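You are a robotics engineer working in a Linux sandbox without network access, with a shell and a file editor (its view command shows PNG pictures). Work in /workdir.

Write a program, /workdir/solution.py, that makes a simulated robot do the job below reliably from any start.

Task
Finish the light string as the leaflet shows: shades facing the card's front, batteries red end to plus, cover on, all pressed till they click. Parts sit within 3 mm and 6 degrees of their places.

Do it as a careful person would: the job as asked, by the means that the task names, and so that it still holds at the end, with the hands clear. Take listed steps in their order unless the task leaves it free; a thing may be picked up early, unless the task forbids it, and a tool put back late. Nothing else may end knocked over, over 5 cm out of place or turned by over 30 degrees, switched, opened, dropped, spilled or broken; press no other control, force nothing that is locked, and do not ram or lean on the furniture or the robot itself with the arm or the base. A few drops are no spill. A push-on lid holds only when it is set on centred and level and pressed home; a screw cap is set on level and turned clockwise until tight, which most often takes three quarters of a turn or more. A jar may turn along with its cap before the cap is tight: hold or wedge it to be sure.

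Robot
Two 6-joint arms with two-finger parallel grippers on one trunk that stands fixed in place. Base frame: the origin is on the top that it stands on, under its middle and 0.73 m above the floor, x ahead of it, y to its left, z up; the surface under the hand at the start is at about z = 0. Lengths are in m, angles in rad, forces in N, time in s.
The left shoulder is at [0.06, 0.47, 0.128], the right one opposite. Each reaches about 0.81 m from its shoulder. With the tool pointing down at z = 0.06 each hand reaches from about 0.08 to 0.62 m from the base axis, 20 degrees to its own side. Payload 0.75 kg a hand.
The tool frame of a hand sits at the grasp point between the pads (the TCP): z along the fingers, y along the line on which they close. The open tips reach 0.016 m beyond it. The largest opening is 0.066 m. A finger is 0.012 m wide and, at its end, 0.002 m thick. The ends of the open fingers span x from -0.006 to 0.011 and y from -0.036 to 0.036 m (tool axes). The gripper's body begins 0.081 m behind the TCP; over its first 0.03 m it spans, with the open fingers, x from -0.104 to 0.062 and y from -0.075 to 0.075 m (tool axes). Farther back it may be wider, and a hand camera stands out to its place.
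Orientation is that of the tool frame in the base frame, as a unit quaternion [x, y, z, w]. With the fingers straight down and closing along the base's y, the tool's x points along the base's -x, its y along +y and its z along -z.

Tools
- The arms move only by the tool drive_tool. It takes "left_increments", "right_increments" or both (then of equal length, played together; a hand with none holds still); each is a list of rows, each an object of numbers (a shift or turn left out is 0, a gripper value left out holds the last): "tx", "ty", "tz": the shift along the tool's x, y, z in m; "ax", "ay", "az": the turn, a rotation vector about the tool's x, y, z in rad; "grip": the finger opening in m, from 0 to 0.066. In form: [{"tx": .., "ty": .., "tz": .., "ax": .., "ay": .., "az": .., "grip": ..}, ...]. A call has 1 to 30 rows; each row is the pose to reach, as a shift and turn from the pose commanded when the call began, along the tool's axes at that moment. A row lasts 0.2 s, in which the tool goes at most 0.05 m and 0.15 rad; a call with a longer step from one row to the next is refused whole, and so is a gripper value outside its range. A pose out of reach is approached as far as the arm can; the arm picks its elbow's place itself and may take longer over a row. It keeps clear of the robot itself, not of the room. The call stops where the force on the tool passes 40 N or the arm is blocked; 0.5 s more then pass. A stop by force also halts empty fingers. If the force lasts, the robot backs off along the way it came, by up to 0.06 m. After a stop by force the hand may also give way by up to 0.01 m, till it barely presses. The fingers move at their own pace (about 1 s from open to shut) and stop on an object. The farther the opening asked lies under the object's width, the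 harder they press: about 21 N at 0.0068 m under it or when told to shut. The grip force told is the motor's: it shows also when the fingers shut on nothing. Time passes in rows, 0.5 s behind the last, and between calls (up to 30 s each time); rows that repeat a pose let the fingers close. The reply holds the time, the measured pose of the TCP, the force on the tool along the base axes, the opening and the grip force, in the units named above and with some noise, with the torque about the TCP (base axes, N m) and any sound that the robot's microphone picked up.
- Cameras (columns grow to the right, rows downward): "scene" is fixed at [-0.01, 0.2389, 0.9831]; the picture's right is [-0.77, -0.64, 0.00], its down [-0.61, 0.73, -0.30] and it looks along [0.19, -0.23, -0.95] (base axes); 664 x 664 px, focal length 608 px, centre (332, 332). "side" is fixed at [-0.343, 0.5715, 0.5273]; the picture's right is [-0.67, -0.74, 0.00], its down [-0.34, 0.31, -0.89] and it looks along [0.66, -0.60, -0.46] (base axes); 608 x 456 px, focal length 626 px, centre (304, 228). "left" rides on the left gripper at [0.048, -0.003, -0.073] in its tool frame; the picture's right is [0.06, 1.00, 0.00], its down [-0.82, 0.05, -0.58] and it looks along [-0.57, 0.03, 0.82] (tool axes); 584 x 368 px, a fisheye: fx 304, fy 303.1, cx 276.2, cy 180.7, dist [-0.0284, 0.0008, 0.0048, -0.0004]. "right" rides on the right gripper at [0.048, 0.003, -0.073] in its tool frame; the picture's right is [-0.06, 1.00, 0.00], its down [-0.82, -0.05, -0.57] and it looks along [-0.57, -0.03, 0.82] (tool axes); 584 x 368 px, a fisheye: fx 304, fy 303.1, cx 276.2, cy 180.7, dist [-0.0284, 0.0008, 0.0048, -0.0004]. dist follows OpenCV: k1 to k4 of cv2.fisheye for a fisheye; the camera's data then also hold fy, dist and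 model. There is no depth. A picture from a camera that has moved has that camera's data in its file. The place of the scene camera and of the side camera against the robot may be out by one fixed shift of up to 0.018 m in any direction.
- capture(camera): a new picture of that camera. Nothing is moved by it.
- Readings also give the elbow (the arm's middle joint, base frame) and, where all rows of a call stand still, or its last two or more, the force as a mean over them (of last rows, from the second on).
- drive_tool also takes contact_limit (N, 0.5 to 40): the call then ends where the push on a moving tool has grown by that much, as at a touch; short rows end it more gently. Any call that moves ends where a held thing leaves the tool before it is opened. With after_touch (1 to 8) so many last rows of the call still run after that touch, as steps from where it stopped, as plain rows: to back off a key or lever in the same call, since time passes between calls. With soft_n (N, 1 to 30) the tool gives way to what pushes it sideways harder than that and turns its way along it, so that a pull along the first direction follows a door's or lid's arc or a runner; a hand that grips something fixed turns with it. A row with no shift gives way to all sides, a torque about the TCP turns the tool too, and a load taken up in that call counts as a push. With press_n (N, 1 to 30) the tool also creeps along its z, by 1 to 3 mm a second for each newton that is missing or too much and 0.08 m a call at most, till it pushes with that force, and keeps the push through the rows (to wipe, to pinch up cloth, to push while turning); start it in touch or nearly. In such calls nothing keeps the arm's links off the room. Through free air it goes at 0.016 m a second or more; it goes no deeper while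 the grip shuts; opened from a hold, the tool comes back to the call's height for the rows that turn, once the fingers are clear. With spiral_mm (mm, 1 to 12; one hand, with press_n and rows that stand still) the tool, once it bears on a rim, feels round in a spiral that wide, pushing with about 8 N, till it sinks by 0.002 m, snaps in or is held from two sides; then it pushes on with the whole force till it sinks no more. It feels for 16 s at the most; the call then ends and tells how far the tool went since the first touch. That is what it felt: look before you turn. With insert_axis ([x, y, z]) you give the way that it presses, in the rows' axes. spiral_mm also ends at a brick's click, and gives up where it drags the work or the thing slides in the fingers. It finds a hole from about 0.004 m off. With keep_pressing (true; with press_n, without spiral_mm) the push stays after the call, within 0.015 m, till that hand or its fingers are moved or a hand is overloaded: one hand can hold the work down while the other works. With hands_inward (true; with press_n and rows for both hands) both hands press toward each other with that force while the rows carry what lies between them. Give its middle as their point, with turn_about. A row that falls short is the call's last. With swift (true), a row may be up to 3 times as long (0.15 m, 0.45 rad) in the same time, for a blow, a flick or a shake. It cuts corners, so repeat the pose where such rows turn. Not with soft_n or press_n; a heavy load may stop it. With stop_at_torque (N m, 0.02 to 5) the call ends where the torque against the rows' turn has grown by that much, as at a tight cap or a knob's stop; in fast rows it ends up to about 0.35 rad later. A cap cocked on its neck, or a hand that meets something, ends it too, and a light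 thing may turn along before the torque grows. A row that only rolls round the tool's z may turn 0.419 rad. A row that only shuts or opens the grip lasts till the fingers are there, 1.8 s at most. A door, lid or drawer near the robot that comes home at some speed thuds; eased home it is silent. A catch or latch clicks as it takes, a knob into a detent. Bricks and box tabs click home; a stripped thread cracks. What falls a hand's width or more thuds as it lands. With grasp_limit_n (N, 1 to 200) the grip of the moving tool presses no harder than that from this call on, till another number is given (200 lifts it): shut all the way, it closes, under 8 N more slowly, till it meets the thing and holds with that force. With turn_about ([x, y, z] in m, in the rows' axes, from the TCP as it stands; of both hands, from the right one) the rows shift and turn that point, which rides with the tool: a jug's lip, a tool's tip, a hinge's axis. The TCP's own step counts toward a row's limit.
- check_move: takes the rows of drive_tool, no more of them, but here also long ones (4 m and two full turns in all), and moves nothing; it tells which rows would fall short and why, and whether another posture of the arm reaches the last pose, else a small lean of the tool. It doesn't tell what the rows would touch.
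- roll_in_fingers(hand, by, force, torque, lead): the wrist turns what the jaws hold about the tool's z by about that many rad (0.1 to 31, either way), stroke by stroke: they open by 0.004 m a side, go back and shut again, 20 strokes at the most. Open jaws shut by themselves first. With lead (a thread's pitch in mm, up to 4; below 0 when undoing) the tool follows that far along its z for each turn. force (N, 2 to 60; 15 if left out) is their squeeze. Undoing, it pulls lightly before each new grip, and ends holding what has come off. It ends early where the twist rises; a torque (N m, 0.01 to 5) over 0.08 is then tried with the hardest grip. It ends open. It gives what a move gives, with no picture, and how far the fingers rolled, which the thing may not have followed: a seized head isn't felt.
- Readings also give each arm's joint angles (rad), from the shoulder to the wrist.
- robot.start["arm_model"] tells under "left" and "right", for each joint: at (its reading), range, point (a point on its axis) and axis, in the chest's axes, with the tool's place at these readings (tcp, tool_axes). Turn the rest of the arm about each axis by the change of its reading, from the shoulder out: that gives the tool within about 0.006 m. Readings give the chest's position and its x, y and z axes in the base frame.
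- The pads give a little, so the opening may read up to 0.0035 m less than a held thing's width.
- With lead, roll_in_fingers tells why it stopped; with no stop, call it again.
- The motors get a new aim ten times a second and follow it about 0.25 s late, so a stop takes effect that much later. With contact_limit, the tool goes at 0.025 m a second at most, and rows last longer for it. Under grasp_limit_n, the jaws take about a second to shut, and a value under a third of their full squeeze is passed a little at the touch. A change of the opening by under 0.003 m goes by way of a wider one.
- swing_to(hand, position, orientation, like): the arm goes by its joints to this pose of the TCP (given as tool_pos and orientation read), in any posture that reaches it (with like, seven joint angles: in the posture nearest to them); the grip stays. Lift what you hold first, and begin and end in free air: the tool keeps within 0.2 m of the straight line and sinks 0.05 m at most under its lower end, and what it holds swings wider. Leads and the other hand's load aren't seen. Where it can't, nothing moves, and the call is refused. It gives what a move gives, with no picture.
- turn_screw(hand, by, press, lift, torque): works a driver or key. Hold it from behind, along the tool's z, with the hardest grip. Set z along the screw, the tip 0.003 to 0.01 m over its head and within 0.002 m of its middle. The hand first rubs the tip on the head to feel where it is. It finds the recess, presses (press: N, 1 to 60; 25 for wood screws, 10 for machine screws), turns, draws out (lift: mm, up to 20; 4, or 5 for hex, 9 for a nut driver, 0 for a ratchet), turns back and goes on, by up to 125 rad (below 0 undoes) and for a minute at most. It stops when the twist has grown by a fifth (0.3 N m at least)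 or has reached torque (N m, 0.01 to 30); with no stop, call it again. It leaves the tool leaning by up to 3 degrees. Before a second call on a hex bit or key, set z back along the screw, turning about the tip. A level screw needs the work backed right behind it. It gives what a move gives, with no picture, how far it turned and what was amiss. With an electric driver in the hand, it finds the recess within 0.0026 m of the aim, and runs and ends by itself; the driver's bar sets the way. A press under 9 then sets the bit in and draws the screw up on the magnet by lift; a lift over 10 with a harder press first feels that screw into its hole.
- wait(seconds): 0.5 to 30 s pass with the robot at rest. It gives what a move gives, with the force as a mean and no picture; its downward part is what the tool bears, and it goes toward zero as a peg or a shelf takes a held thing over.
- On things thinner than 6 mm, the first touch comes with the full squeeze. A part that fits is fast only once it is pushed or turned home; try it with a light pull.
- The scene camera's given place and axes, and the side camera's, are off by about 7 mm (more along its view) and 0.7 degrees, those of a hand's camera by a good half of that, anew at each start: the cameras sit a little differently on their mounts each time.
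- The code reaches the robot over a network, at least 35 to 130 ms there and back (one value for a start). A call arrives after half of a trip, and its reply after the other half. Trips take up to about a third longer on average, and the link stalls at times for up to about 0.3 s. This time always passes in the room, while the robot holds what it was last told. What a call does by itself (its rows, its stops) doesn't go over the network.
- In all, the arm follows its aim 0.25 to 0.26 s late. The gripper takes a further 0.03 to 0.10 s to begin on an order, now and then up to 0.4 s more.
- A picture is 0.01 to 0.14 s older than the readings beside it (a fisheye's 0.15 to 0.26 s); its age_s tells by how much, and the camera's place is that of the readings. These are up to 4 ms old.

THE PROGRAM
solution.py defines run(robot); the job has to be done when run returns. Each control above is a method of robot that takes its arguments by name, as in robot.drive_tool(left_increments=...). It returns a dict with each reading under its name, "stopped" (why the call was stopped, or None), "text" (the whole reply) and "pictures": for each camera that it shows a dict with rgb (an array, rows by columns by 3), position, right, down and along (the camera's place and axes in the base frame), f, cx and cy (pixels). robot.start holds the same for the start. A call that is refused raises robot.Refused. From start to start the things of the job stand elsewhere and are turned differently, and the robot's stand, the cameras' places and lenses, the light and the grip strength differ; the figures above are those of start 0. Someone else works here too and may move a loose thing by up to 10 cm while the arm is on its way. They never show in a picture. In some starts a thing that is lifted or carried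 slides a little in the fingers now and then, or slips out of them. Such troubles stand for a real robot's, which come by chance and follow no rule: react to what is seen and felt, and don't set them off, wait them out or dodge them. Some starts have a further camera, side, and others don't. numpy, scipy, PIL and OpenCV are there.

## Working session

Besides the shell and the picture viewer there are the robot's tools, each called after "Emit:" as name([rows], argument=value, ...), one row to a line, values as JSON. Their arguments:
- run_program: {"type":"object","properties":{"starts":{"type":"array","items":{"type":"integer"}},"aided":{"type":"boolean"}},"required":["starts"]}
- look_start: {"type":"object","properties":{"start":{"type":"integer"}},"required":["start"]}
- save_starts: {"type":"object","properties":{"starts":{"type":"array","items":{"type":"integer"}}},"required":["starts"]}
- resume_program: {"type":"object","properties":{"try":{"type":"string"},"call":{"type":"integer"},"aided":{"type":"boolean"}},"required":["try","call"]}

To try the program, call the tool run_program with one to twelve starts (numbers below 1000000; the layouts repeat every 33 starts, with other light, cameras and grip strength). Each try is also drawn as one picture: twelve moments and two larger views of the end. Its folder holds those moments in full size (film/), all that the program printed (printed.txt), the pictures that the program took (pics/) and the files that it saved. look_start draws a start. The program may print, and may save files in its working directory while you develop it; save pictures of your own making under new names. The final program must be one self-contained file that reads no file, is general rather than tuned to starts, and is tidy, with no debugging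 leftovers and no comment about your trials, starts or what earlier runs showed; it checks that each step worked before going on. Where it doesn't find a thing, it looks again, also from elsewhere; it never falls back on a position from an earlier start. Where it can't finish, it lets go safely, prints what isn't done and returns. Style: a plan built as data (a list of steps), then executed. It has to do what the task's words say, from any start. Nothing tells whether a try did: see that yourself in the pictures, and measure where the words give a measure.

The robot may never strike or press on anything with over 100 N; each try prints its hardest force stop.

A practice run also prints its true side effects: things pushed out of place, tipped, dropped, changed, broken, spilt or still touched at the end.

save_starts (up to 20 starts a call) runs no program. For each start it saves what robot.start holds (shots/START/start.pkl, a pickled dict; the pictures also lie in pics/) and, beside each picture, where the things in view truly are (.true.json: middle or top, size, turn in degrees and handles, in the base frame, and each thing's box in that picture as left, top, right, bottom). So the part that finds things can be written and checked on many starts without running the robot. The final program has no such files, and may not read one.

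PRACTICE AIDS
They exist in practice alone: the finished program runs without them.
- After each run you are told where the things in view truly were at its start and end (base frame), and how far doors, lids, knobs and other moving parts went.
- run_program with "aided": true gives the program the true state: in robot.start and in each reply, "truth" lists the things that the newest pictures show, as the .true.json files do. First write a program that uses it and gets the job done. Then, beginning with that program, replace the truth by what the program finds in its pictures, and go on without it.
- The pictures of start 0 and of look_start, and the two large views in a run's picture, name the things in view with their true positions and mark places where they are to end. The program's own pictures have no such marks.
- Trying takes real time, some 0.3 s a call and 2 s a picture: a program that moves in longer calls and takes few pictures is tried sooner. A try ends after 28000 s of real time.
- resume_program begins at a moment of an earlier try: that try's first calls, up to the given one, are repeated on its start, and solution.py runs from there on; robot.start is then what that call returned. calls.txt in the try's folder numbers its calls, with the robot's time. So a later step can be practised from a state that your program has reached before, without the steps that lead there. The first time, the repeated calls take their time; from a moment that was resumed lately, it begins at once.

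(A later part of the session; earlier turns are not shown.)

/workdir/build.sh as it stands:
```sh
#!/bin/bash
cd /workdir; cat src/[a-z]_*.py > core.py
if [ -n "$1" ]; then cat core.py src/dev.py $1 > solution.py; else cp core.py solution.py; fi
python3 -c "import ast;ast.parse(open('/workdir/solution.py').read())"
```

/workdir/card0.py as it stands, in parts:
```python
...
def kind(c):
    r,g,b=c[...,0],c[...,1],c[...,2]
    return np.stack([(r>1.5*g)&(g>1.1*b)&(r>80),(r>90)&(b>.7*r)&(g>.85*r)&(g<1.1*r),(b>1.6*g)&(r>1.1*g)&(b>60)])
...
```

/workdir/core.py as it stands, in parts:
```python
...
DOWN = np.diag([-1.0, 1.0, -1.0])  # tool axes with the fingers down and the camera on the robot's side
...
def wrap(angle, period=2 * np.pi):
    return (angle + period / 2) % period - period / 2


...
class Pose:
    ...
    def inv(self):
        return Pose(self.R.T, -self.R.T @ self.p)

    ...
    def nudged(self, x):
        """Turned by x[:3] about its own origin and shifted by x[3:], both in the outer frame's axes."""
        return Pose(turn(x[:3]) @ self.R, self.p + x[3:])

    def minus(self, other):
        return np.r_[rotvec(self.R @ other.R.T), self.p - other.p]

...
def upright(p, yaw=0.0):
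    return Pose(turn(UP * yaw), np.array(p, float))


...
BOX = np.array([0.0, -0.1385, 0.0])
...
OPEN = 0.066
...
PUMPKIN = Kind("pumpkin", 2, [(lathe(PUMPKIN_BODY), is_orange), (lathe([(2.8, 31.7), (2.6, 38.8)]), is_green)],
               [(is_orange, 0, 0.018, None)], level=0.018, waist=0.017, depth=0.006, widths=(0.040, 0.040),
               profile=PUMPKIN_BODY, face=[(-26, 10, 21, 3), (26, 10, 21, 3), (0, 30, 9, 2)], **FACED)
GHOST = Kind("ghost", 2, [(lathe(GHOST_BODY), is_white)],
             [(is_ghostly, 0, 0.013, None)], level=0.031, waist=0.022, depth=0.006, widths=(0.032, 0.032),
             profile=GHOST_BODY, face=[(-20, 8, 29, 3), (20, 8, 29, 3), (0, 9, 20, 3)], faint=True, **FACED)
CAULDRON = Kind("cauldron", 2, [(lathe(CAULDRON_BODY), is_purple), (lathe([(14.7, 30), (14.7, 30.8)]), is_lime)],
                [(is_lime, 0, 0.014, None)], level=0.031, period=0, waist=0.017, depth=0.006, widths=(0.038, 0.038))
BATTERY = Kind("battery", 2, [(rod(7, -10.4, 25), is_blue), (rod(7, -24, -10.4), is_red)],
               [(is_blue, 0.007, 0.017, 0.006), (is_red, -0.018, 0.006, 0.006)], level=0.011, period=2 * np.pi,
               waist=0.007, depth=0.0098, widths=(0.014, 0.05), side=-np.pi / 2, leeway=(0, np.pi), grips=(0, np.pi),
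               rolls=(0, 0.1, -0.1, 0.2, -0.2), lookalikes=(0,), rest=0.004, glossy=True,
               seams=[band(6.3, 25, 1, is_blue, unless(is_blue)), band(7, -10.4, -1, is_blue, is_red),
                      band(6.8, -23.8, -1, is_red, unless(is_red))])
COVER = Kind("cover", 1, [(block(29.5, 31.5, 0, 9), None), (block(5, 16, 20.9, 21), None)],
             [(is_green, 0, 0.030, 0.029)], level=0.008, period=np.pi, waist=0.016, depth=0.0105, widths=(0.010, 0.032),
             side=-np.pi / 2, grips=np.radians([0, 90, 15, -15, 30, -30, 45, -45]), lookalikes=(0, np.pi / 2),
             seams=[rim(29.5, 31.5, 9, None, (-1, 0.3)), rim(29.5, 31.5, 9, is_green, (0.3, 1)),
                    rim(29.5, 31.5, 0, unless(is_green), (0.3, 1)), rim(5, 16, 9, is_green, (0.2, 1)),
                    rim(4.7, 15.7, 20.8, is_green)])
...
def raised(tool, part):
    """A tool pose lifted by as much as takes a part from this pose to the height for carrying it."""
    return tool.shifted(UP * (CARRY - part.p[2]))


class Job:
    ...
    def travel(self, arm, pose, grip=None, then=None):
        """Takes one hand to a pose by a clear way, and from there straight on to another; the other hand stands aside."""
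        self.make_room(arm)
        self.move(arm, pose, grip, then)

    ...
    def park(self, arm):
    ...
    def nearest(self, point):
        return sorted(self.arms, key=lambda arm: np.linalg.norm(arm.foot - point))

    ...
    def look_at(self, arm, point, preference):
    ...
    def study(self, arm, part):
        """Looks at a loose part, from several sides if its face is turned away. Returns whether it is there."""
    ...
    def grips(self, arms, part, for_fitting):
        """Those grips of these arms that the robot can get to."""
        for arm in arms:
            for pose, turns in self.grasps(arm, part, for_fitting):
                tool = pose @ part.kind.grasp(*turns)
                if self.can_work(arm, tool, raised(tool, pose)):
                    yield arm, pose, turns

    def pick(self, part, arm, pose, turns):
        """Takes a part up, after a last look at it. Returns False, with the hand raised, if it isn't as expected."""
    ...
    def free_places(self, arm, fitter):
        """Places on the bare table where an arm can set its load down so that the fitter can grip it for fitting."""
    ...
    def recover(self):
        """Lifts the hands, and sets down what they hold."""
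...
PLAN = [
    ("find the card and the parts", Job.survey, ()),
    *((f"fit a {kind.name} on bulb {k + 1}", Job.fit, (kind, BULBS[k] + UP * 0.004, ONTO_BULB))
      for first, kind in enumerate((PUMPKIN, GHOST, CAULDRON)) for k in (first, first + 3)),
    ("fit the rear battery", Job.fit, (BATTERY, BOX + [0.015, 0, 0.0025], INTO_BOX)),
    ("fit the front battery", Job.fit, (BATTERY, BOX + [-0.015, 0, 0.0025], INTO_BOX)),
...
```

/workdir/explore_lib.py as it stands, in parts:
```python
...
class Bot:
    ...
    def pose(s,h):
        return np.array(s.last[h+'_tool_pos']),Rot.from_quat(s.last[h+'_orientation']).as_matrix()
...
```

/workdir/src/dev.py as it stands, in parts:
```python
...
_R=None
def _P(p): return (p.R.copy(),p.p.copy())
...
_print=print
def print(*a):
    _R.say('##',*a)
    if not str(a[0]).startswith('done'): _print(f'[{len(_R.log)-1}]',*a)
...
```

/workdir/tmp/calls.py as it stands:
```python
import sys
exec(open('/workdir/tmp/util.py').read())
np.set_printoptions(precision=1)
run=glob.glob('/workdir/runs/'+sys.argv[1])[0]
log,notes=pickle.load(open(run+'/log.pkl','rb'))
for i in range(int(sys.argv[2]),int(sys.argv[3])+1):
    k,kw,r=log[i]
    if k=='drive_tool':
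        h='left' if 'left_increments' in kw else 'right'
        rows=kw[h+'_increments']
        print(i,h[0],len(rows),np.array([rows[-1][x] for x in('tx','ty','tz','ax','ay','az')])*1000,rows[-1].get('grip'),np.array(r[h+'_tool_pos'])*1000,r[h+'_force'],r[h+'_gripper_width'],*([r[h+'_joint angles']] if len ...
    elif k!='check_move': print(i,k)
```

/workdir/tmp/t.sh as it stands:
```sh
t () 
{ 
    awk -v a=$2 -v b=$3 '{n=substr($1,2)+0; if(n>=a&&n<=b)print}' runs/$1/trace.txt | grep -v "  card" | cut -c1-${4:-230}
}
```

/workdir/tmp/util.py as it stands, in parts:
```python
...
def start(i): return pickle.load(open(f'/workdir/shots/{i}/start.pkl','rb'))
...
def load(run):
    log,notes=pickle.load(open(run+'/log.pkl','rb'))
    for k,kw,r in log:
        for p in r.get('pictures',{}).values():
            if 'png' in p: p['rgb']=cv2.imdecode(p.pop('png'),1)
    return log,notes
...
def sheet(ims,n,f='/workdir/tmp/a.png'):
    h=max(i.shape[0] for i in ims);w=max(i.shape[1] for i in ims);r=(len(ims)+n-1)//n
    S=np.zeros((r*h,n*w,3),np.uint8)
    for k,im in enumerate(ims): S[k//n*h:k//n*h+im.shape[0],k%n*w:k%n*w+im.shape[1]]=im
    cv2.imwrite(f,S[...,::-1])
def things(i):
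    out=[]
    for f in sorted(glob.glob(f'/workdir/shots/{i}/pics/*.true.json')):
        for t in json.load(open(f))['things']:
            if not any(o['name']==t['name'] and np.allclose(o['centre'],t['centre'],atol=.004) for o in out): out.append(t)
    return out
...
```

```bash
cd /workdir && python3 - <<'E'
exec(open('/workdir/tmp/util.py').read())
np.set_printoptions(precision=1)
for run in sorted(glob.glob('/workdir/runs/016_*')):
    log,notes=pickle.load(open(run+'/log.pkl','rb'));last=None;k=0;shown=0
    for n in notes:
        if n['t']=='probe': last=n
        if n['t']=='card' and n['arm'] and n['call']>20:
            d=Pose(*n['cam']).minus(Pose(*n['prior']))*1000
            if np.linalg.norm(d[3:])>5 and n['count']>15 and shown<5:
                shown+=1;print(run[-7:],n['call'],n['count'],d,'| last probe',last and (last['kind'],last['call'],last['tr'][-1]))
E
. tmp/t.sh; t 016_start15 672 690 200;  t 016_start14 655 700 200 | head -30
```

```text
start14 174 77 [ 5.   2.8  1.2  1.9 -4.3  2.4] | last probe ('pumpkin', 119, array([ 1.1,  2.9, 13.8,  0.5, -0.3,  6.6]))
start14 178 61 [  9.1 -12.3  -3.3  -1.5  -6.8  -0.5] | last probe ('pumpkin', 119, array([ 1.1,  2.9, 13.8,  0.5, -0.3,  6.6]))
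start15 677 58 [-1.9  6.8  0.9 -1.1  3.2  3.9] | last probe ('ghost', 604, array([ 0.1,  0.7,  8.6, -0.4, -0.2,  1. ]))
start16 622 120 [  1.6   4.8 -10.7  -5.3  -0.   -0.8] | last probe ('ghost', 600, array([-0.3, -1.2, 10.4,  0.6, -0.6,  0.9]))
start16 806 161 [-8.8  4.1 -6.1  3.7  3.9  3.5] | last probe ('cauldron', 763, array([ 2. ,  1. , 10.6, -1. ,  0.6,  2.7]))
start16 809 48 [-0.4 10.2 -0.9  5.1  1.6  1.5] | last probe ('cauldron', 763, array([ 2. ,  1. , 10.6, -1. ,  0.6,  2.7]))
start16 827 143 [ -2.3   1.  -15.3  -4.5  -0.5  -6.7] | last probe ('cauldron', 763, array([ 2. ,  1. , 10.6, -1. ,  0.6,  2.7]))
[674] PICK cauldron [144.1 346.4  -1.2] yaw -0.0 left [144.1 346.4  -1.2] yaw -30.0 
[677]    locate True cauldron share 0.93 moved [-0.  -1.5  1.   1.6] at [142.6 347.4   0.4]
[679]     ["left hand out of reach, approached as far as the arm can: row 3 (row 3: the arm would meet the robot's body; short by 0.006 m and 0.0 rad)"]
[679] ## fit a cauldron on bulb 3: the left hand was stopped: out of reach
[679] RECOVER
[656]   lower False left 1.4 miss [-0.7  0.5 -1.4] z [27.9 25.7 23.2] Fz [2.  1.5 1.1]
[658]   grip 0 -> 0.0362 tool [222.2 355.7  24.3] Fz 1.5
[661]     ['stopped in row 1 (left hand): the held thing left the tool; the commanded pose is now the measured one']
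[661] ## fit a cauldron on bulb 3: the left hand was stopped: stopped in row 1 (left hand): the held thing left the tool; the commanded pose is now the measured one
[661] RECOVER
[663] STUDY left cauldron [244.4 264.5   0. ] yaw 0.0
[666]    locate True cauldron share 0.72 moved [-0.   0.2  0.3 -1.7] at [244.6 264.8  -1.7]
[667] PICK cauldron [244.6 264.8  -1.7] yaw -0.0 left [244.6 264.8  -1.7] yaw -0.0 
[670]    locate True cauldron share 0.88 moved [ 0.  -0.9 -0.2  1.1] at [243.7 264.7  -0.6]
[676]   lower False left 2.0 miss [ 0.1  0.2 -2. ] z [25.4 23.7] Fz [1.9 2.8]
[678]   grip 0 -> 0.0363 tool [246.  264.5  24.3] Fz 0.4
[682]    load cauldron n 1 share 0.89 moved [2.  3.7 0.2 0.4 0.2 0.8] at [ 3.6  0.2 23.8]
[687]    load cauldron n 1 share 0.83 moved [-0.3 -4.7 -0.2 -0.2  0.   0.1] at [ 3.4  0.2 23.8]
```

```bash
cd /workdir && . tmp/t.sh; t 016_start14 790 880 180 | grep -v "face\|  load" | head -24; echo; awk '{n=substr($1,2)+0; if(n>=545&&n<=626)print}' runs/016_start16/trace.txt | grep -v "face" | cut -c1-210 | tail -22
```

```text
[798]     ['heard: snap']
[798]   lower True left 0.1 miss [ 0.3 -0.1 -0.1] z [53.9 52.3 49.6 48.4 46.5 44.2 42.2 41.  40.1] Fz [0.7 1.5 1.1 1.4 1.4 1.1 2.2 2.1 3.2 1.9 1.8 2.1 1.7 2.2 2.8 8. ]
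[800]   grip 0.0504 -> 0.0503 tool [270.4  65.7  39.7] Fz -0.8
[804]    fit inspect cauldron share 0.99 moved [-8.3  7.   4.2 -0.7 -0.3  0.4] at [266.   66.3  16.4]
[804] INSPECT [ 0.   0.   0.  -0.7 -0.3  0.4]
[804] ## done: fit a cauldron on bulb 3
[804] SEARCH cauldron
[807] stock [('cov', 1.0, [242.0, -399.0]), ('bat', 0.94, [300.0, -279.0]), ('bat', 0.87, [338.0, -279.0]), ('cau', 0.58, [238.0, -373.0])]
[807] STUDY right cauldron [ 238.4 -373.5    0. ] yaw 0.0
[810]    locate False cauldron share 0.00 moved [0. 0. 0. 0.] at [ 238.4 -373.5    0. ]
[810] GIVE_UP cauldron [ 238.4 -373.5    0. ] yaw 0.0
[810] SEARCH cauldron
[813] stock [('cov', 1.0, [242.0, -399.0]), ('bat', 0.93, [300.0, -279.0]), ('bat', 0.87, [338.0, -279.0]), ('cau', 0.51, [238.0, -373.0])]
[813] SEARCH cauldron
[814] stock [('cov', 1.0, [242.0, -399.0]), ('bat', 0.94, [300.0, -279.0]), ('bat', 0.91, [338.0, -279.0])]
[817] stock [('cov', 1.0, [242.0, -399.0]), ('bat', 0.94, [300.0, -279.0]), ('bat', 0.91, [338.0, -279.0])]
[820] stock [('cov', 1.0, [242.0, -399.0]), ('bat', 0.94, [300.0, -279.0]), ('bat', 0.91, [338.0, -279.0])]
[825] stock [('cov', 1.0, [242.0, -399.0]), ('bat', 0.94, [300.0, -279.0]), ('bat', 0.91, [338.0, -279.0])]
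[828] stock [('cov', 1.0, [242.0, -399.0]), ('bat', 0.94, [300.0, -279.0]), ('bat', 0.91, [338.0, -279.0])]
[832] stock [('cov', 1.0, [242.0, -399.0]), ('bat', 0.94, [300.0, -279.0]), ('bat', 0.91, [338.0, -279.0])]
[838] stock [('cov', 1.0, [242.0, -399.0]), ('bat', 0.94, [300.0, -279.0]), ('bat', 0.91, [338.0, -279.0])]
[841] stock [('cov', 1.0, [242.0, -399.0]), ('bat', 0.94, [300.0, -279.0]), ('bat', 0.91, [338.0, -279.0])]
[846] stock [('cov', 1.0, [242.0, -399.0]), ('bat', 0.94, [300.0, -279.0]), ('bat', 0.91, [338.0, -279.0])]
[849] stock [('cov', 1.0, [242.0, -399.0]), ('bat', 0.94, [300.0, -279.0]), ('bat', 0.91, [338.0, -279.0])]

[546]    load ghost n 1 share 0.89 moved [ -1.4 -12.7   1.9   0.1   0.   -0.4] at [ 4.2 -0.1 25.2]
[546]    card 225 [-0.1  1.5 -0.9  0.7  1.1 -0.1]
[565]   lower False left 2.6 miss [-0.   0.5 -2.6] z [57.1 55.9 55.  54.5 50.9 48.8 46.2 44.3 43. ] Fz [0.9 1.4 0.5 1.6 1.2 1.2 5.3 1.3 2.3 2.4 1.6 2.9]
[566]     ['heard: snap']
[571]    load ghost n 1 share 0.95 moved [-61.8   9.9   4.2  -0.3   0.5   2.1] at [ 3.9  0.4 27.3]
[571]    card 123 [-0.1  2.9  0.9 -3.2 -0.  -0.3]
[589]   lower False left 6.8 miss [ 0.  -0.5 -6.8] z [64.6 62.4 61.2 59.  56.7 55.3 52.1 50.9 49.2] Fz [ 0.6 -0.3 -0.6 -1.5  0.3  0.6 -0.1 -0.6 -0.8  0.   1.1]
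[595]    load ghost n 1 share 0.95 moved [ 1.4 25.6  2.3  0.3  0.  -0.1] at [ 4.2  0.4 27.2]
[595]    card 119 [ 0.5  2.8 -5.5 -3.1 -0.  -0.3]
[610]   lower False left 10.4 miss [  0.2   0.1 -10.4] z [67.6 65.9 63.8 61.9 60.6 58.3 56.1 55.5 52.9] Fz [-0.5 -0.7 -0.1  0.6 -0.2 -1.2  0.2  0.3 -0.2 -0.1  0.9]
[613] SET_ON right [259.6  22.5  16. ] yaw -0.3 
[616]    load ghost n 1 share 0.95 moved [ 7.3 27.2  0.2  0.3 -0.1 -0.1] at [ 4.6  0.3 27. ]
[616]    card 0 [0. 0. 0. 0. 0. 0.]
[622]    load ghost n 1 share 1.00 moved [ 0.2 16.5 -1.5  0.1  0.   0.2] at [ 4.7  0.3 27.3]
[622]    card 120 [  1.6   4.8 -10.7  -5.3  -0.   -0.8]
```

```bash
cd /workdir && rm -f tmp/a.png && python3 tmp/calls.py 016_start14 656 661 | cut -c1-140; python3 - <<'E'
exec(open('/workdir/tmp/util.py').read())
log,notes=load('/workdir/runs/016_start14')
ims=[log[807][2]['pictures']['scene']['rgb'][100:468,0:584]]
for i in (666,670): ims.append(log[i][2]['pictures']['left']['rgb'])
cs=[i for i in range(815,870) if log[i][0]=='capture' and log[i][1]['camera']=='left']
ims.append(log[cs[2]][2]['pictures']['left']['rgb'])
sheet(ims,2)
E
```

```text
656 l 3 [ 0.  0.  2. -0. -0. -0.] None [205.9 344.4  23.2] [-0.1, -1.0, 1.1] 0.0521
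657 l 3 [-2.9 -4.3 -2.5 16.8 -8.7  7.5] None [206.2 343.5  23.3] [-1.1, 1.1, -1.0] 0.0521
658 l 3 [0. 0. 0. 0. 0. 0.] 0.0 [206.5 342.6  23.5] [0.9, -1.4, 1.5] 0.0362
659 l 6 [ -2.   -3.3 -77.8   0.3  -5.8   6.1] None [204.9 343.6  97.9] [-0.1, -0.2, -2.5] 0.0101
661 l 11 [ -48.9 -296.1   20.8  -14.1   30.     2.3] None [207.3 341.   98.4] [1.5, -1.6, 0.3] 0.0
```

View /workdir/tmp/a.png

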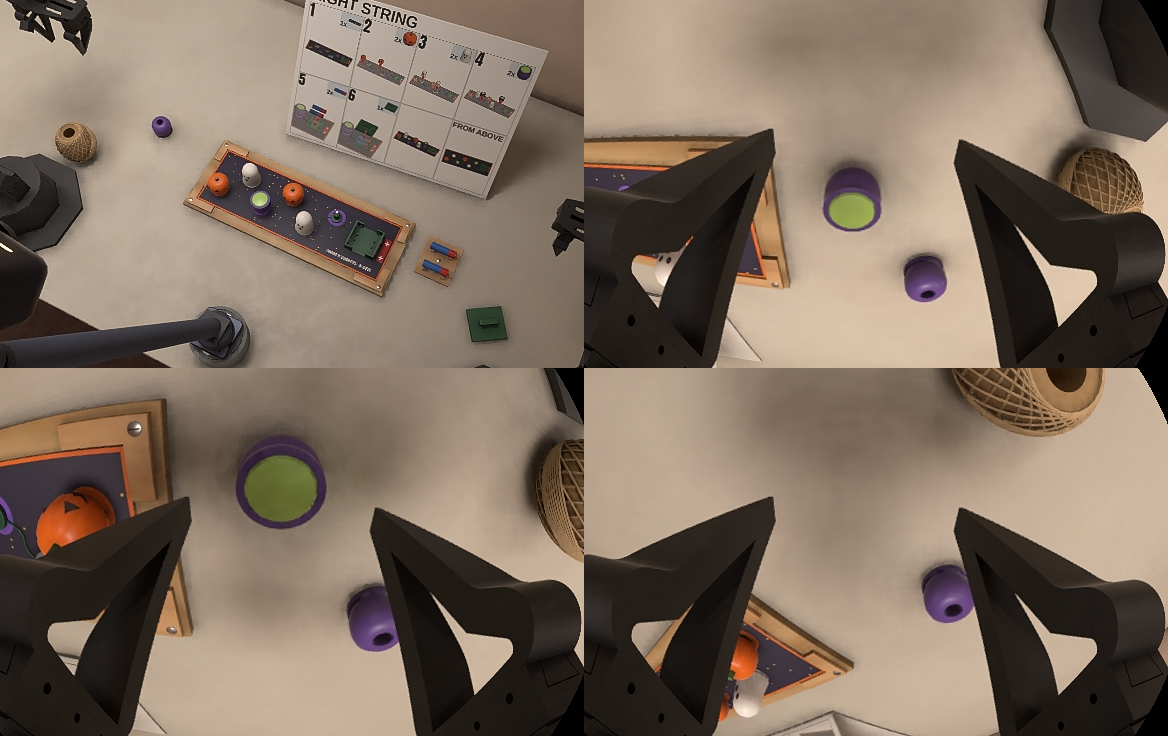

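```bash
cd /workdir
python3 - <<'E'
exec(open('/workdir/tmp/util.py').read())
st=start(0);print(np.array(st['arm_model']['left']['range']).round(2).tolist());print(np.array(st['arm_model']['left']['axis']).round(1).tolist())
print(json.dumps(things(0)[0])[:600])
E
cat > exp/drop.py <<'E'
_rng=np.random.default_rng()
def _truth(job):
    for a in job.arms: job.park(a)
    r=job.robot.capture(camera='scene');T=r['truth'];T=T['things'] if isinstance(T,dict) else T
    if not hasattr(job,'shift'):
        c=[t for t in T if 'card' in t['name']][0];job.shift=(job.room.card.p-c['centre'])*[1,1,0]
    return [(t['name'],np.array(t['centre'])+job.shift,t) for t in T]
def _drop(job,kind):
    before=_truth(job)
    todo=[p for p in job.room.loose if p.kind is kind and not hasattr(p,'dropped')]
    part=todo[0];part.dropped=True
    near=job.nearest(part.pose.p)[0];part.turned=True
    job.study(near,part)
    for _ in range(2):
        grip=next(job.grips(job.nearest(part.pose.p),part,False))
        if job.pick(part,*grip): break
    arm=grip[0]
    if kind.lookalikes: to=job.room.card@upright(BOX+[_rng.uniform(-.05,.03),_rng.uniform(-.06,.01),0],_rng.uniform(-.6,.6))
    else: to=next(job.free_places(arm,arm))
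    tool=raised(to@part.pose.inv(),to)
    if not kind.lookalikes: tool=tool.nudged(np.r_[_rng.normal(0,.25,2),0,0,0,0])
    try: job.travel(arm,tool)
    except Trouble: pass
    arm.grip(min(arm.width+.006,OPEN));arm.load=None
    after=_truth(job)
    for name,p,t in after:
        if kind.name in name and (('cover' in name)==(kind is COVER)) and all(np.linalg.norm(p-q)>.004 for n,q,_ in before if n==name):
            part.pose=upright([*p[:2],0]);job.room.loose.append(part)
            _print(kind.name,'rolled %.0f'%(1000*np.linalg.norm((p-tool.p)[:2])),'z',t['centre'][2],'size',t.get('size'))
            a=job.nearest(p)[0];y0=_rng.uniform(-1,1);scene=len(_R.log)-1
            for y in (y0,y0+2):
                v=job.look_at(a,p,lambda yaw:abs(wrap(yaw-y)))
                _R.notes.append(dict(t='stray',kind=kind.name,call=v.call,arm=v.arm,cam=_P(v.pose),clear=np.packbits(v.clear>0),p=p,scene=scene,scam=_P(job.overview.pose),card=_P(job.room.card),leaflet=_P(job.room.leaflet)))
def _try(job,kind):
    try: _drop(job,kind)
    except (Trouble,StopIteration) as e: _print('skip',kind.name,e);job.recover()
PLAN[1:]=[(f'drop {k.name}',_try,(k,)) for k in [PUMPKIN,GHOST,CAULDRON]*2+[BATTERY,COVER]]
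E
./build.sh exp/drop.py
```

```text
[[-3.05, 3.05], [-1.82, 1.22], [0.0, 0.0], [0.03, 3.11], [-3.05, 3.05], [-1.83, 2.2], [-3.05, 3.05]]
[[0.0, 0.0, -1.0], [0.6, 0.8, 0.0], [0.0, 0.0, 0.0], [0.6, 0.8, 0.0], [-0.8, 0.6, 0.0], [0.6, 0.8, 0.0], [0.0, -0.0, 1.0]]
{"name": "pumpkin shade", "centre": [0.231, 0.269, 0.02], "size": [0.04, 0.04, 0.039], "yaw": 175.0, "tilt": 0, "foot_top_z": [0.0, 0.039], "box": [289, -111, 342, -66]}
```

Emit:
run_program(starts=[20,21,22,23], aided=true)

```text
start 20: the program ran to its end; ended at 31 s after 20 calls; force stops 0; side effects: none; picture: runs/017_start20/film.png
truly, at the start (base frame, m): pumpkin shade middle [0.06, 0.234, 0.02], turned -87.0 degrees; ghost shade middle [0.057, -0.176, 0.022], turned -105.0 degrees; cauldron shade middle [0.141, 0.334, 0.017], turned -117.0 degrees; pumpkin shade middle [0.321, -0.348, 0.02], turned -151.0 degrees; ghost shade middle [0.241, 0.406, 0.022], turned -64.0 degrees; cauldron shade middle [0.261, 0.304, 0.017], turned -88.0 degrees; battery middle [0.237, -0.237, 0.011], turned -90.0 degrees; battery middle [0.277, -0.237, 0.011], turned -90.0 degrees; battery cover middle [0.155, -0.336, 0.011], turned -83.0 degrees; leaflet middle [0.473, 0.151, 0.133], turned -85.0 degrees; light string card middle [0.225, 0.04, 0.024], turned -90.0 degrees; ball of twine middle [0.217, 0.496, 0.036], turned -121.0 degrees
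truly, at the end (base frame, m): pumpkin shade middle [0.06, 0.234, 0.02], turned -87.0 degrees; ghost shade middle [0.057, -0.176, 0.022], turned -105.0 degrees; cauldron shade middle [0.141, 0.334, 0.017], turned -117.0 degrees; pumpkin shade middle [0.321, -0.348, 0.02], turned -151.0 degrees; ghost shade middle [0.241, 0.406, 0.022], turned -64.0 degrees; cauldron shade middle [0.261, 0.304, 0.017], turned -88.0 degrees; battery middle [0.237, -0.237, 0.011], turned -90.0 degrees; battery middle [0.277, -0.237, 0.011], turned -90.0 degrees; battery cover middle [0.155, -0.336, 0.011], turned -83.0 degrees; ball of twine middle [0.217, 0.496, 0.036], turned -121.0 degrees; leaflet middle [0.473, 0.151, 0.133], turned -85.0 degrees
Traceback (most recent call last):
  File "solution.py", line 1592, in run
    try: _run(_R)
         ~~~~^^^^
  File "solution.py", line 1507, in run
    if attempt(job, *steps[0]):
       ~~~~~~~^^^^^^^^^^^^^^^^
  File "solution.py", line 1495, in attempt
    action(job, *arguments)
    ~~~~~~^^^^^^^^^^^^^^^^^
  File "solution.py", line 1630, in _try
    try: _drop(job,kind)
         ~~~~~^^^^^^^^^^
  File "solution.py", line 1604, in _drop
    before=_truth(job)
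  File "solution.py", line 1601, in _truth
    c=[t for t in T if 'card' in t['name']][0];job.shift=(job.room.card.p-c['centre'])*[1,1,0]
      ~~~~~~~~~~~~~~~~~~~~~~~~~~~~~~~~~~~~~^^^
IndexError: list index out of range

calls 21 pics 6 cpu 4

start 21: the program ran to its end; ended at 26 s after 20 calls; force stops 0; side effects: none; picture: runs/017_start21/film.png
truly, at the start (base frame, m): pumpkin shade middle [0.156, 0.225, 0.02], turned -71.0 degrees; ghost shade middle [0.068, -0.182, 0.022], turned -35.0 degrees; cauldron shade middle [0.195, 0.312, 0.017], turned -121.0 degrees; pumpkin shade middle [0.402, -0.44, 0.02], turned 135.0 degrees; ghost shade middle [0.288, 0.347, 0.022], turned -77.0 degrees; cauldron shade middle [0.23, 0.235, 0.017], turned -87.0 degrees; battery middle [0.287, -0.287, 0.011], turned -90.0 degrees; battery middle [0.327, -0.287, 0.011], turned -90.0 degrees; battery cover middle [0.224, -0.436, 0.011], turned -146.0 degrees; light string card middle [0.275, -0.01, 0.024], turned -90.0 degrees; leaflet middle [0.507, 0.098, 0.133], turned -105.0 degrees; ball of twine middle [0.218, 0.45, 0.036], turned -81.0 degrees
truly, at the end (base frame, m): pumpkin shade middle [0.156, 0.225, 0.02], turned -71.0 degrees; ghost shade middle [0.068, -0.182, 0.022], turned -35.0 degrees; cauldron shade middle [0.195, 0.312, 0.017], turned -121.0 degrees; pumpkin shade middle [0.402, -0.44, 0.02], turned 135.0 degrees; ghost shade middle [0.288, 0.347, 0.022], turned -77.0 degrees; cauldron shade middle [0.23, 0.235, 0.017], turned -87.0 degrees; battery middle [0.287, -0.287, 0.011], turned -90.0 degrees; battery middle [0.327, -0.287, 0.011], turned -90.0 degrees; battery cover middle [0.224, -0.436, 0.011], turned -146.0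 degrees; ball of twine middle [0.218, 0.45, 0.036], turned -81.0 degrees; leaflet middle [0.507, 0.098, 0.133], turned -105.0 degrees
Traceback (most recent call last):
  File "solution.py", line 1592, in run
    try: _run(_R)
         ~~~~^^^^
  File "solution.py", line 1507, in run
    if attempt(job, *steps[0]):
       ~~~~~~~^^^^^^^^^^^^^^^^
  File "solution.py", line 1495, in attempt
    action(job, *arguments)
    ~~~~~~^^^^^^^^^^^^^^^^^
  File "solution.py", line 1630, in _try
    try: _drop(job,kind)
         ~~~~~^^^^^^^^^^
  File "solution.py", line 1604, in _drop
    before=_truth(job)
  File "solution.py", line 1601, in _truth
    c=[t for t in T if 'card' in t['name']][0];job.shift=(job.room.card.p-c['centre'])*[1,1,0]
      ~~~~~~~~~~~~~~~~~~~~~~~~~~~~~~~~~~~~~^^^
IndexError: list index out of range

calls 21 pics 6 cpu 4

start 22: the program ran to its end; ended at 28 s after 20 calls; force stops 0; side effects: none; picture: runs/017_start22/film.png
truly, at the start (base frame, m): pumpkin shade middle [0.125, 0.313, 0.02], turned 42.0 degrees; ghost shade middle [0.119, -0.175, 0.022], turned -86.0 degrees; cauldron shade middle [0.221, 0.278, 0.017], turned -87.0 degrees; pumpkin shade middle [0.287, -0.308, 0.02], turned -118.0 degrees; ghost shade middle [0.401, 0.354, 0.022], turned -29.0 degrees; cauldron shade middle [0.384, 0.277, 0.017], turned -120.0 degrees; battery middle [0.287, -0.237, 0.011], turned -90.0 degrees; battery middle [0.329, -0.233, 0.011], turned -92.0 degrees; battery cover middle [0.137, -0.317, 0.011], turned -145.0 degrees; light string card middle [0.275, 0.04, 0.024], turned -90.0 degrees; leaflet middle [0.559, -0.029, 0.133], turned -96.0 degrees; ball of twine middle [0.285, 0.502, 0.036], turned -75.0 degrees
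truly, at the end (base frame, m): pumpkin shade middle [0.125, 0.313, 0.02], turned 42.0 degrees; ghost shade middle [0.119, -0.175, 0.022], turned -86.0 degrees; cauldron shade middle [0.221, 0.278, 0.017], turned -87.0 degrees; pumpkin shade middle [0.287, -0.308, 0.02], turned -118.0 degrees; ghost shade middle [0.401, 0.354, 0.022], turned -29.0 degrees; cauldron shade middle [0.384, 0.277, 0.017], turned -120.0 degrees; battery middle [0.287, -0.237, 0.011], turned -90.0 degrees; battery middle [0.329, -0.233, 0.011], turned -92.0 degrees; battery cover middle [0.137, -0.317, 0.011], turned -145.0 degrees; ball of twine middle [0.285, 0.502, 0.036], turned -75.0 degrees
Traceback (most recent call last):
  File "solution.py", line 1592, in run
    try: _run(_R)
         ~~~~^^^^
  File "solution.py", line 1507, in run
    if attempt(job, *steps[0]):
       ~~~~~~~^^^^^^^^^^^^^^^^
  File "solution.py", line 1495, in attempt
    action(job, *arguments)
    ~~~~~~^^^^^^^^^^^^^^^^^
  File "solution.py", line 1630, in _try
    try: _drop(job,kind)
         ~~~~~^^^^^^^^^^
  File "solution.py", line 1604, in _drop
    before=_truth(job)
  File "solution.py", line 1601, in _truth
    c=[t for t in T if 'card' in t['name']][0];job.shift=(job.room.card.p-c['centre'])*[1,1,0]
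      ~~~~~~~~~~~~~~~~~~~~~~~~~~~~~~~~~~~~~^^^
IndexError: list index out of range

calls 21 pics 6 cpu 4

start 23: the program ran to its end; ended at 28 s after 20 calls; force stops 0; side effects: none; picture: runs/017_start23/film.png
truly, at the start (base frame, m): pumpkin shade middle [0.115, 0.24, 0.02], turned -52.0 degrees; ghost shade middle [0.143, -0.199, 0.022], turned -96.0 degrees; cauldron shade middle [0.201, 0.286, 0.017], turned -122.0 degrees; pumpkin shade middle [0.409, -0.275, 0.02], turned 111.0 degrees; ghost shade middle [0.31, 0.399, 0.022], turned -34.0 degrees; cauldron shade middle [0.328, 0.28, 0.017], turned 20.0 degrees; battery middle [0.285, -0.231, 0.011], turned -87.0 degrees; battery middle [0.327, -0.237, 0.011], turned -90.0 degrees; battery cover middle [0.209, -0.329, 0.011], turned -57.0 degrees; light string card middle [0.275, 0.04, 0.024], turned -90.0 degrees; leaflet middle [0.541, 0.028, 0.133], turned -94.0 degrees; ball of twine middle [0.27, 0.499, 0.036], turned -98.0 degrees
truly, at the end (base frame, m): pumpkin shade middle [0.115, 0.24, 0.02], turned -52.0 degrees; ghost shade middle [0.143, -0.199, 0.022], turned -96.0 degrees; cauldron shade middle [0.201, 0.286, 0.017], turned -122.0 degrees; pumpkin shade middle [0.409, -0.275, 0.02], turned 111.0 degrees; ghost shade middle [0.31, 0.399, 0.022], turned -34.0 degrees; cauldron shade middle [0.328, 0.28, 0.017], turned 20.0 degrees; battery middle [0.285, -0.231, 0.011], turned -87.0 degrees; battery middle [0.327, -0.237, 0.011], turned -90.0 degrees; battery cover middle [0.209, -0.329, 0.011], turned -57.0 degrees; ball of twine middle [0.27, 0.499, 0.036], turned -98.0 degrees
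Traceback (most recent call last):
  File "solution.py", line 1592, in run
    try: _run(_R)
         ~~~~^^^^
  File "solution.py", line 1507, in run
    if attempt(job, *steps[0]):
       ~~~~~~~^^^^^^^^^^^^^^^^
  File "solution.py", line 1495, in attempt
    action(job, *arguments)
    ~~~~~~^^^^^^^^^^^^^^^^^
  File "solution.py", line 1630, in _try
    try: _drop(job,kind)
         ~~~~~^^^^^^^^^^
  File "solution.py", line 1604, in _drop
    before=_truth(job)
  File "solution.py", line 1601, in _truth
    c=[t for t in T if 'card' in t['name']][0];job.shift=(job.room.card.p-c['centre'])*[1,1,0]
      ~~~~~~~~~~~~~~~~~~~~~~~~~~~~~~~~~~~~~^^^
IndexError: list index out of range

calls 21 pics 6 cpu 4
```

```bash
cd /workdir && python3 - <<'E'
exec(open('/workdir/tmp/util.py').read())
log,notes=pickle.load(open('runs/017_start23/log.pkl','rb'))
for r in (log[0][2],log[-1][2]):
    T=r['truth'];print(type(T),[t['name'] for t in (T['things'] if isinstance(T,dict) else T)])
E
```

```text
<class 'list'> ['pumpkin shade', 'ghost shade', 'cauldron shade', 'pumpkin shade', 'ghost shade', 'cauldron shade', 'battery', 'battery', 'battery cover', 'light string card', 'leaflet', 'ball of twine']
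<class 'list'> ['pumpkin shade', 'ghost shade', 'cauldron shade', 'pumpkin shade', 'ghost shade', 'cauldron shade', 'battery', 'battery', 'battery cover', 'ball of twine']
```

```bash
cd /workdir && sed -i "s/c=\[t for t in T if 'card' in t\['name'\]\]\[0\]/c=[t for t in job.robot.start['truth'] if 'card' in t['name']][0]/; s/'size',t.get('size'))/'tilt',t.get('tilt'))/; s/clear=np.packbits(v.clear>0),p=p,/clear=np.packbits(v.clear>0),p=p,truth=t,/" exp/drop.py && ./build.sh exp/drop.py
```

```text
(no output)
```

Emit:
run_program(starts=[20,21,22,23], aided=true)

```text
start 20: the program ran to its end; ended at 419 s after 323 calls; force stops 0; side effects: none; picture: runs/018_start20/film.png
truly, at the start (base frame, m): pumpkin shade middle [0.06, 0.234, 0.02], turned -87.0 degrees; ghost shade middle [0.057, -0.176, 0.022], turned -105.0 degrees; cauldron shade middle [0.141, 0.334, 0.017], turned -117.0 degrees; pumpkin shade middle [0.321, -0.348, 0.02], turned -151.0 degrees; ghost shade middle [0.241, 0.406, 0.022], turned -64.0 degrees; cauldron shade middle [0.261, 0.304, 0.017], turned -88.0 degrees; battery middle [0.237, -0.237, 0.011], turned -90.0 degrees; battery middle [0.277, -0.237, 0.011], turned -90.0 degrees; battery cover middle [0.155, -0.336, 0.011], turned -83.0 degrees; leaflet middle [0.473, 0.151, 0.133], turned -85.0 degrees; light string card middle [0.225, 0.04, 0.024], turned -90.0 degrees; ball of twine middle [0.217, 0.496, 0.036], turned -121.0 degrees
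truly, at the end (base frame, m): pumpkin shade middle [0.072, 0.124, 0.02], turned 2.0 degrees; ghost shade middle [0.034, -0.215, 0.016], turned -23.0 degrees; cauldron shade middle [-0.046, 0.106, 0.017], turned -71.0 degrees; pumpkin shade middle [0.207, -0.335, 0.02], turned -90.0 degrees; ghost shade middle [0.274, 0.426, 0.016], turned 125.0 degrees; cauldron shade middle [0.296, 0.349, 0.017], turned -82.0 degrees; battery middle [0.231, -0.102, 0.032], turned -74.0 degrees; battery middle [0.277, -0.237, 0.011], turned -90.0 degrees; battery cover middle [0.197, -0.1, 0.037], turned -75.0 degrees; ball of twine middle [0.217, 0.496, 0.036], turned -121.0 degrees; leaflet middle [0.473, 0.151, 0.133], turned -85.0 degrees
pumpkin rolled 105 z 0.02 tilt 90
ghost rolled 83 z 0.016 tilt 96
cauldron rolled 149 z 0.017 tilt 0
skip cauldron the left hand was stopped: out of reach
pumpkin rolled 45 z 0.02 tilt 0
ghost rolled 56 z 0.016 tilt 96
cauldron rolled 6 z 0.017 tilt 0
battery rolled 3 z 0.033 tilt 18
cover rolled 18 z 0.037 tilt 30
calls 324 pics 52 cpu 12

start 21: the program ran to its end; ended at 396 s after 305 calls; force stops 0; side effects: none; picture: runs/018_start21/film.png
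truly, at the start (base frame, m): pumpkin shade middle [0.156, 0.225, 0.02], turned -71.0 degrees; ghost shade middle [0.068, -0.182, 0.022], turned -35.0 degrees; cauldron shade middle [0.195, 0.312, 0.017], turned -121.0 degrees; pumpkin shade middle [0.402, -0.44, 0.02], turned 135.0 degrees; ghost shade middle [0.288, 0.347, 0.022], turned -77.0 degrees; cauldron shade middle [0.23, 0.235, 0.017], turned -87.0 degrees; battery middle [0.287, -0.287, 0.011], turned -90.0 degrees; battery middle [0.327, -0.287, 0.011], turned -90.0 degrees; battery cover middle [0.224, -0.436, 0.011], turned -146.0 degrees; light string card middle [0.275, -0.01, 0.024], turned -90.0 degrees; leaflet middle [0.507, 0.098, 0.133], turned -105.0 degrees; ball of twine middle [0.218, 0.45, 0.036], turned -81.0 degrees
truly, at the end (base frame, m): pumpkin shade middle [0.106, 0.053, 0.02], turned 19.0 degrees; ghost shade middle [0.065, -0.127, 0.016], turned 30.0 degrees; cauldron shade middle [0.203, 0.235, 0.017], turned -2.0 degrees; pumpkin shade middle [0.405, -0.335, 0.02], turned 143.0 degrees; ghost shade middle [0.297, 0.314, 0.016], turned -114.0 degrees; cauldron shade middle [0.042, 0.175, 0.017], turned -105.0 degrees; battery middle [0.3, -0.176, 0.037], turned -54.0 degrees; battery middle [0.327, -0.287, 0.011], turned -90.0 degrees; battery cover middle [0.239, -0.232, 0.018], turned 110.0 degrees; ball of twine middle [0.218, 0.45, 0.036], turned -81.0 degrees; leaflet middle [0.507, 0.098, 0.133], turned -105.0 degrees
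pumpkin rolled 116 z 0.02 tilt 90
ghost rolled 13 z 0.016 tilt 96
cauldron rolled 87 z 0.017 tilt 180
pumpkin rolled 23 z 0.02 tilt 0
ghost rolled 50 z 0.016 tilt 96
cauldron rolled 87 z 0.017 tilt 180
battery rolled 4 z 0.037 tilt 11
cover rolled 30 z 0.018 tilt 14
calls 306 pics 53 cpu 11

start 22: the program ran to its end; ended at 384 s after 295 calls; force stops 0; side effects: none; picture: runs/018_start22/film.png
truly, at the start (base frame, m): pumpkin shade middle [0.125, 0.313, 0.02], turned 42.0 degrees; ghost shade middle [0.119, -0.175, 0.022], turned -86.0 degrees; cauldron shade middle [0.221, 0.278, 0.017], turned -87.0 degrees; pumpkin shade middle [0.287, -0.308, 0.02], turned -118.0 degrees; ghost shade middle [0.401, 0.354, 0.022], turned -29.0 degrees; cauldron shade middle [0.384, 0.277, 0.017], turned -120.0 degrees; battery middle [0.287, -0.237, 0.011], turned -90.0 degrees; battery middle [0.329, -0.233, 0.011], turned -92.0 degrees; battery cover middle [0.137, -0.317, 0.011], turned -145.0 degrees; light string card middle [0.275, 0.04, 0.024], turned -90.0 degrees; leaflet middle [0.559, -0.029, 0.133], turned -96.0 degrees; ball of twine middle [0.285, 0.502, 0.036], turned -75.0 degrees
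truly, at the end (base frame, m): pumpkin shade middle [0.129, 0.172, 0.02], turned 37.0 degrees; ghost shade middle [0.035, -0.284, 0.016], turned 52.0 degrees; cauldron shade middle [0.308, 0.271, 0.017], turned 138.0 degrees; pumpkin shade middle [0.509, -0.38, 0.02], turned -142.0 degrees; ghost shade middle [0.32, 0.314, 0.022], turned -25.0 degrees; cauldron shade middle [0.399, 0.325, 0.017], turned -130.0 degrees; battery middle [0.287, -0.237, 0.011], turned -90.0 degrees; battery middle [0.298, -0.175, 0.015], turned -98.0 degrees; battery cover middle [0.255, -0.13, 0.034], turned 114.0 degrees; ball of twine middle [0.285, 0.502, 0.036], turned -75.0 degrees
pumpkin rolled 18 z 0.02 tilt 0
ghost rolled 27 z 0.022 tilt 0
cauldron rolled 74 z 0.017 tilt 180
pumpkin rolled 158 z 0.02 tilt 0
ghost rolled 141 z 0.016 tilt 96
cauldron rolled 15 z 0.017 tilt 0
battery rolled 47 z 0.015 tilt 23
cover rolled 8 z 0.034 tilt 15
calls 296 pics 53 cpu 11

start 23: the program ran to its end; ended at 70 s after 64 calls; force stops 0; side effects: none; picture: runs/018_start23/film.png
truly, at the start (base frame, m): pumpkin shade middle [0.115, 0.24, 0.02], turned -52.0 degrees; ghost shade middle [0.143, -0.199, 0.022], turned -96.0 degrees; cauldron shade middle [0.201, 0.286, 0.017], turned -122.0 degrees; pumpkin shade middle [0.409, -0.275, 0.02], turned 111.0 degrees; ghost shade middle [0.31, 0.399, 0.022], turned -34.0 degrees; cauldron shade middle [0.328, 0.28, 0.017], turned 20.0 degrees; battery middle [0.285, -0.231, 0.011], turned -87.0 degrees; battery middle [0.327, -0.237, 0.011], turned -90.0 degrees; battery cover middle [0.209, -0.329, 0.011], turned -57.0 degrees; light string card middle [0.275, 0.04, 0.024], turned -90.0 degrees; leaflet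 middle [0.541, 0.028, 0.133], turned -94.0 degrees; ball of twine middle [0.27, 0.499, 0.036], turned -98.0 degrees
truly, at the end (base frame, m): pumpkin shade middle [0.162, 0.205, 0.019], turned -65.0 degrees; ghost shade middle [0.143, -0.199, 0.022], turned -96.0 degrees; cauldron shade middle [0.201, 0.286, 0.017], turned -122.0 degrees; pumpkin shade middle [0.409, -0.275, 0.02], turned 111.0 degrees; ghost shade middle [0.355, 0.334, 0.022], turned -37.0 degrees; cauldron shade middle [0.328, 0.28, 0.017], turned 20.0 degrees; battery middle [0.285, -0.231, 0.011], turned -87.0 degrees; battery middle [0.327, -0.237, 0.011], turned -90.0 degrees; battery cover middle [0.209, -0.329, 0.011], turned -57.0 degrees; ball of twine middle [0.27, 0.499, 0.036], turned -98.0 degrees; light string card middle [0.275, 0.04, 0.024], turned -90.0 degrees; leaflet middle [0.541, 0.028, 0.133], turned -94.0 degrees
pumpkin rolled 40 z 0.019 tilt 109
Traceback (most recent call last):
  File "solution.py", line 1592, in run
    try: _run(_R)
         ~~~~^^^^
  File "solution.py", line 1507, in run
    if attempt(job, *steps[0]):
       ~~~~~~~^^^^^^^^^^^^^^^^
  File "solution.py", line 1495, in attempt
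    action(job, *arguments)
    ~~~~~~^^^^^^^^^^^^^^^^^
  File "solution.py", line 1630, in _try
    try: _drop(job,kind)
         ~~~~~^^^^^^^^^^
  File "solution.py", line 1614, in _drop
    else: to=next(job.free_places(arm,arm))
             ~~~~^^^^^^^^^^^^^^^^^^^^^^^^^^
  File "solution.py", line 1286, in free_places
    reach = np.linalg.norm(part.kind.extent[:2]) if part.kind.lookalikes else part.kind.extent[0]
                                                    ^^^^^^^^^
AttributeError: 'NoneType' object has no attribute 'kind'

calls 65 pics 15 cpu 4
```

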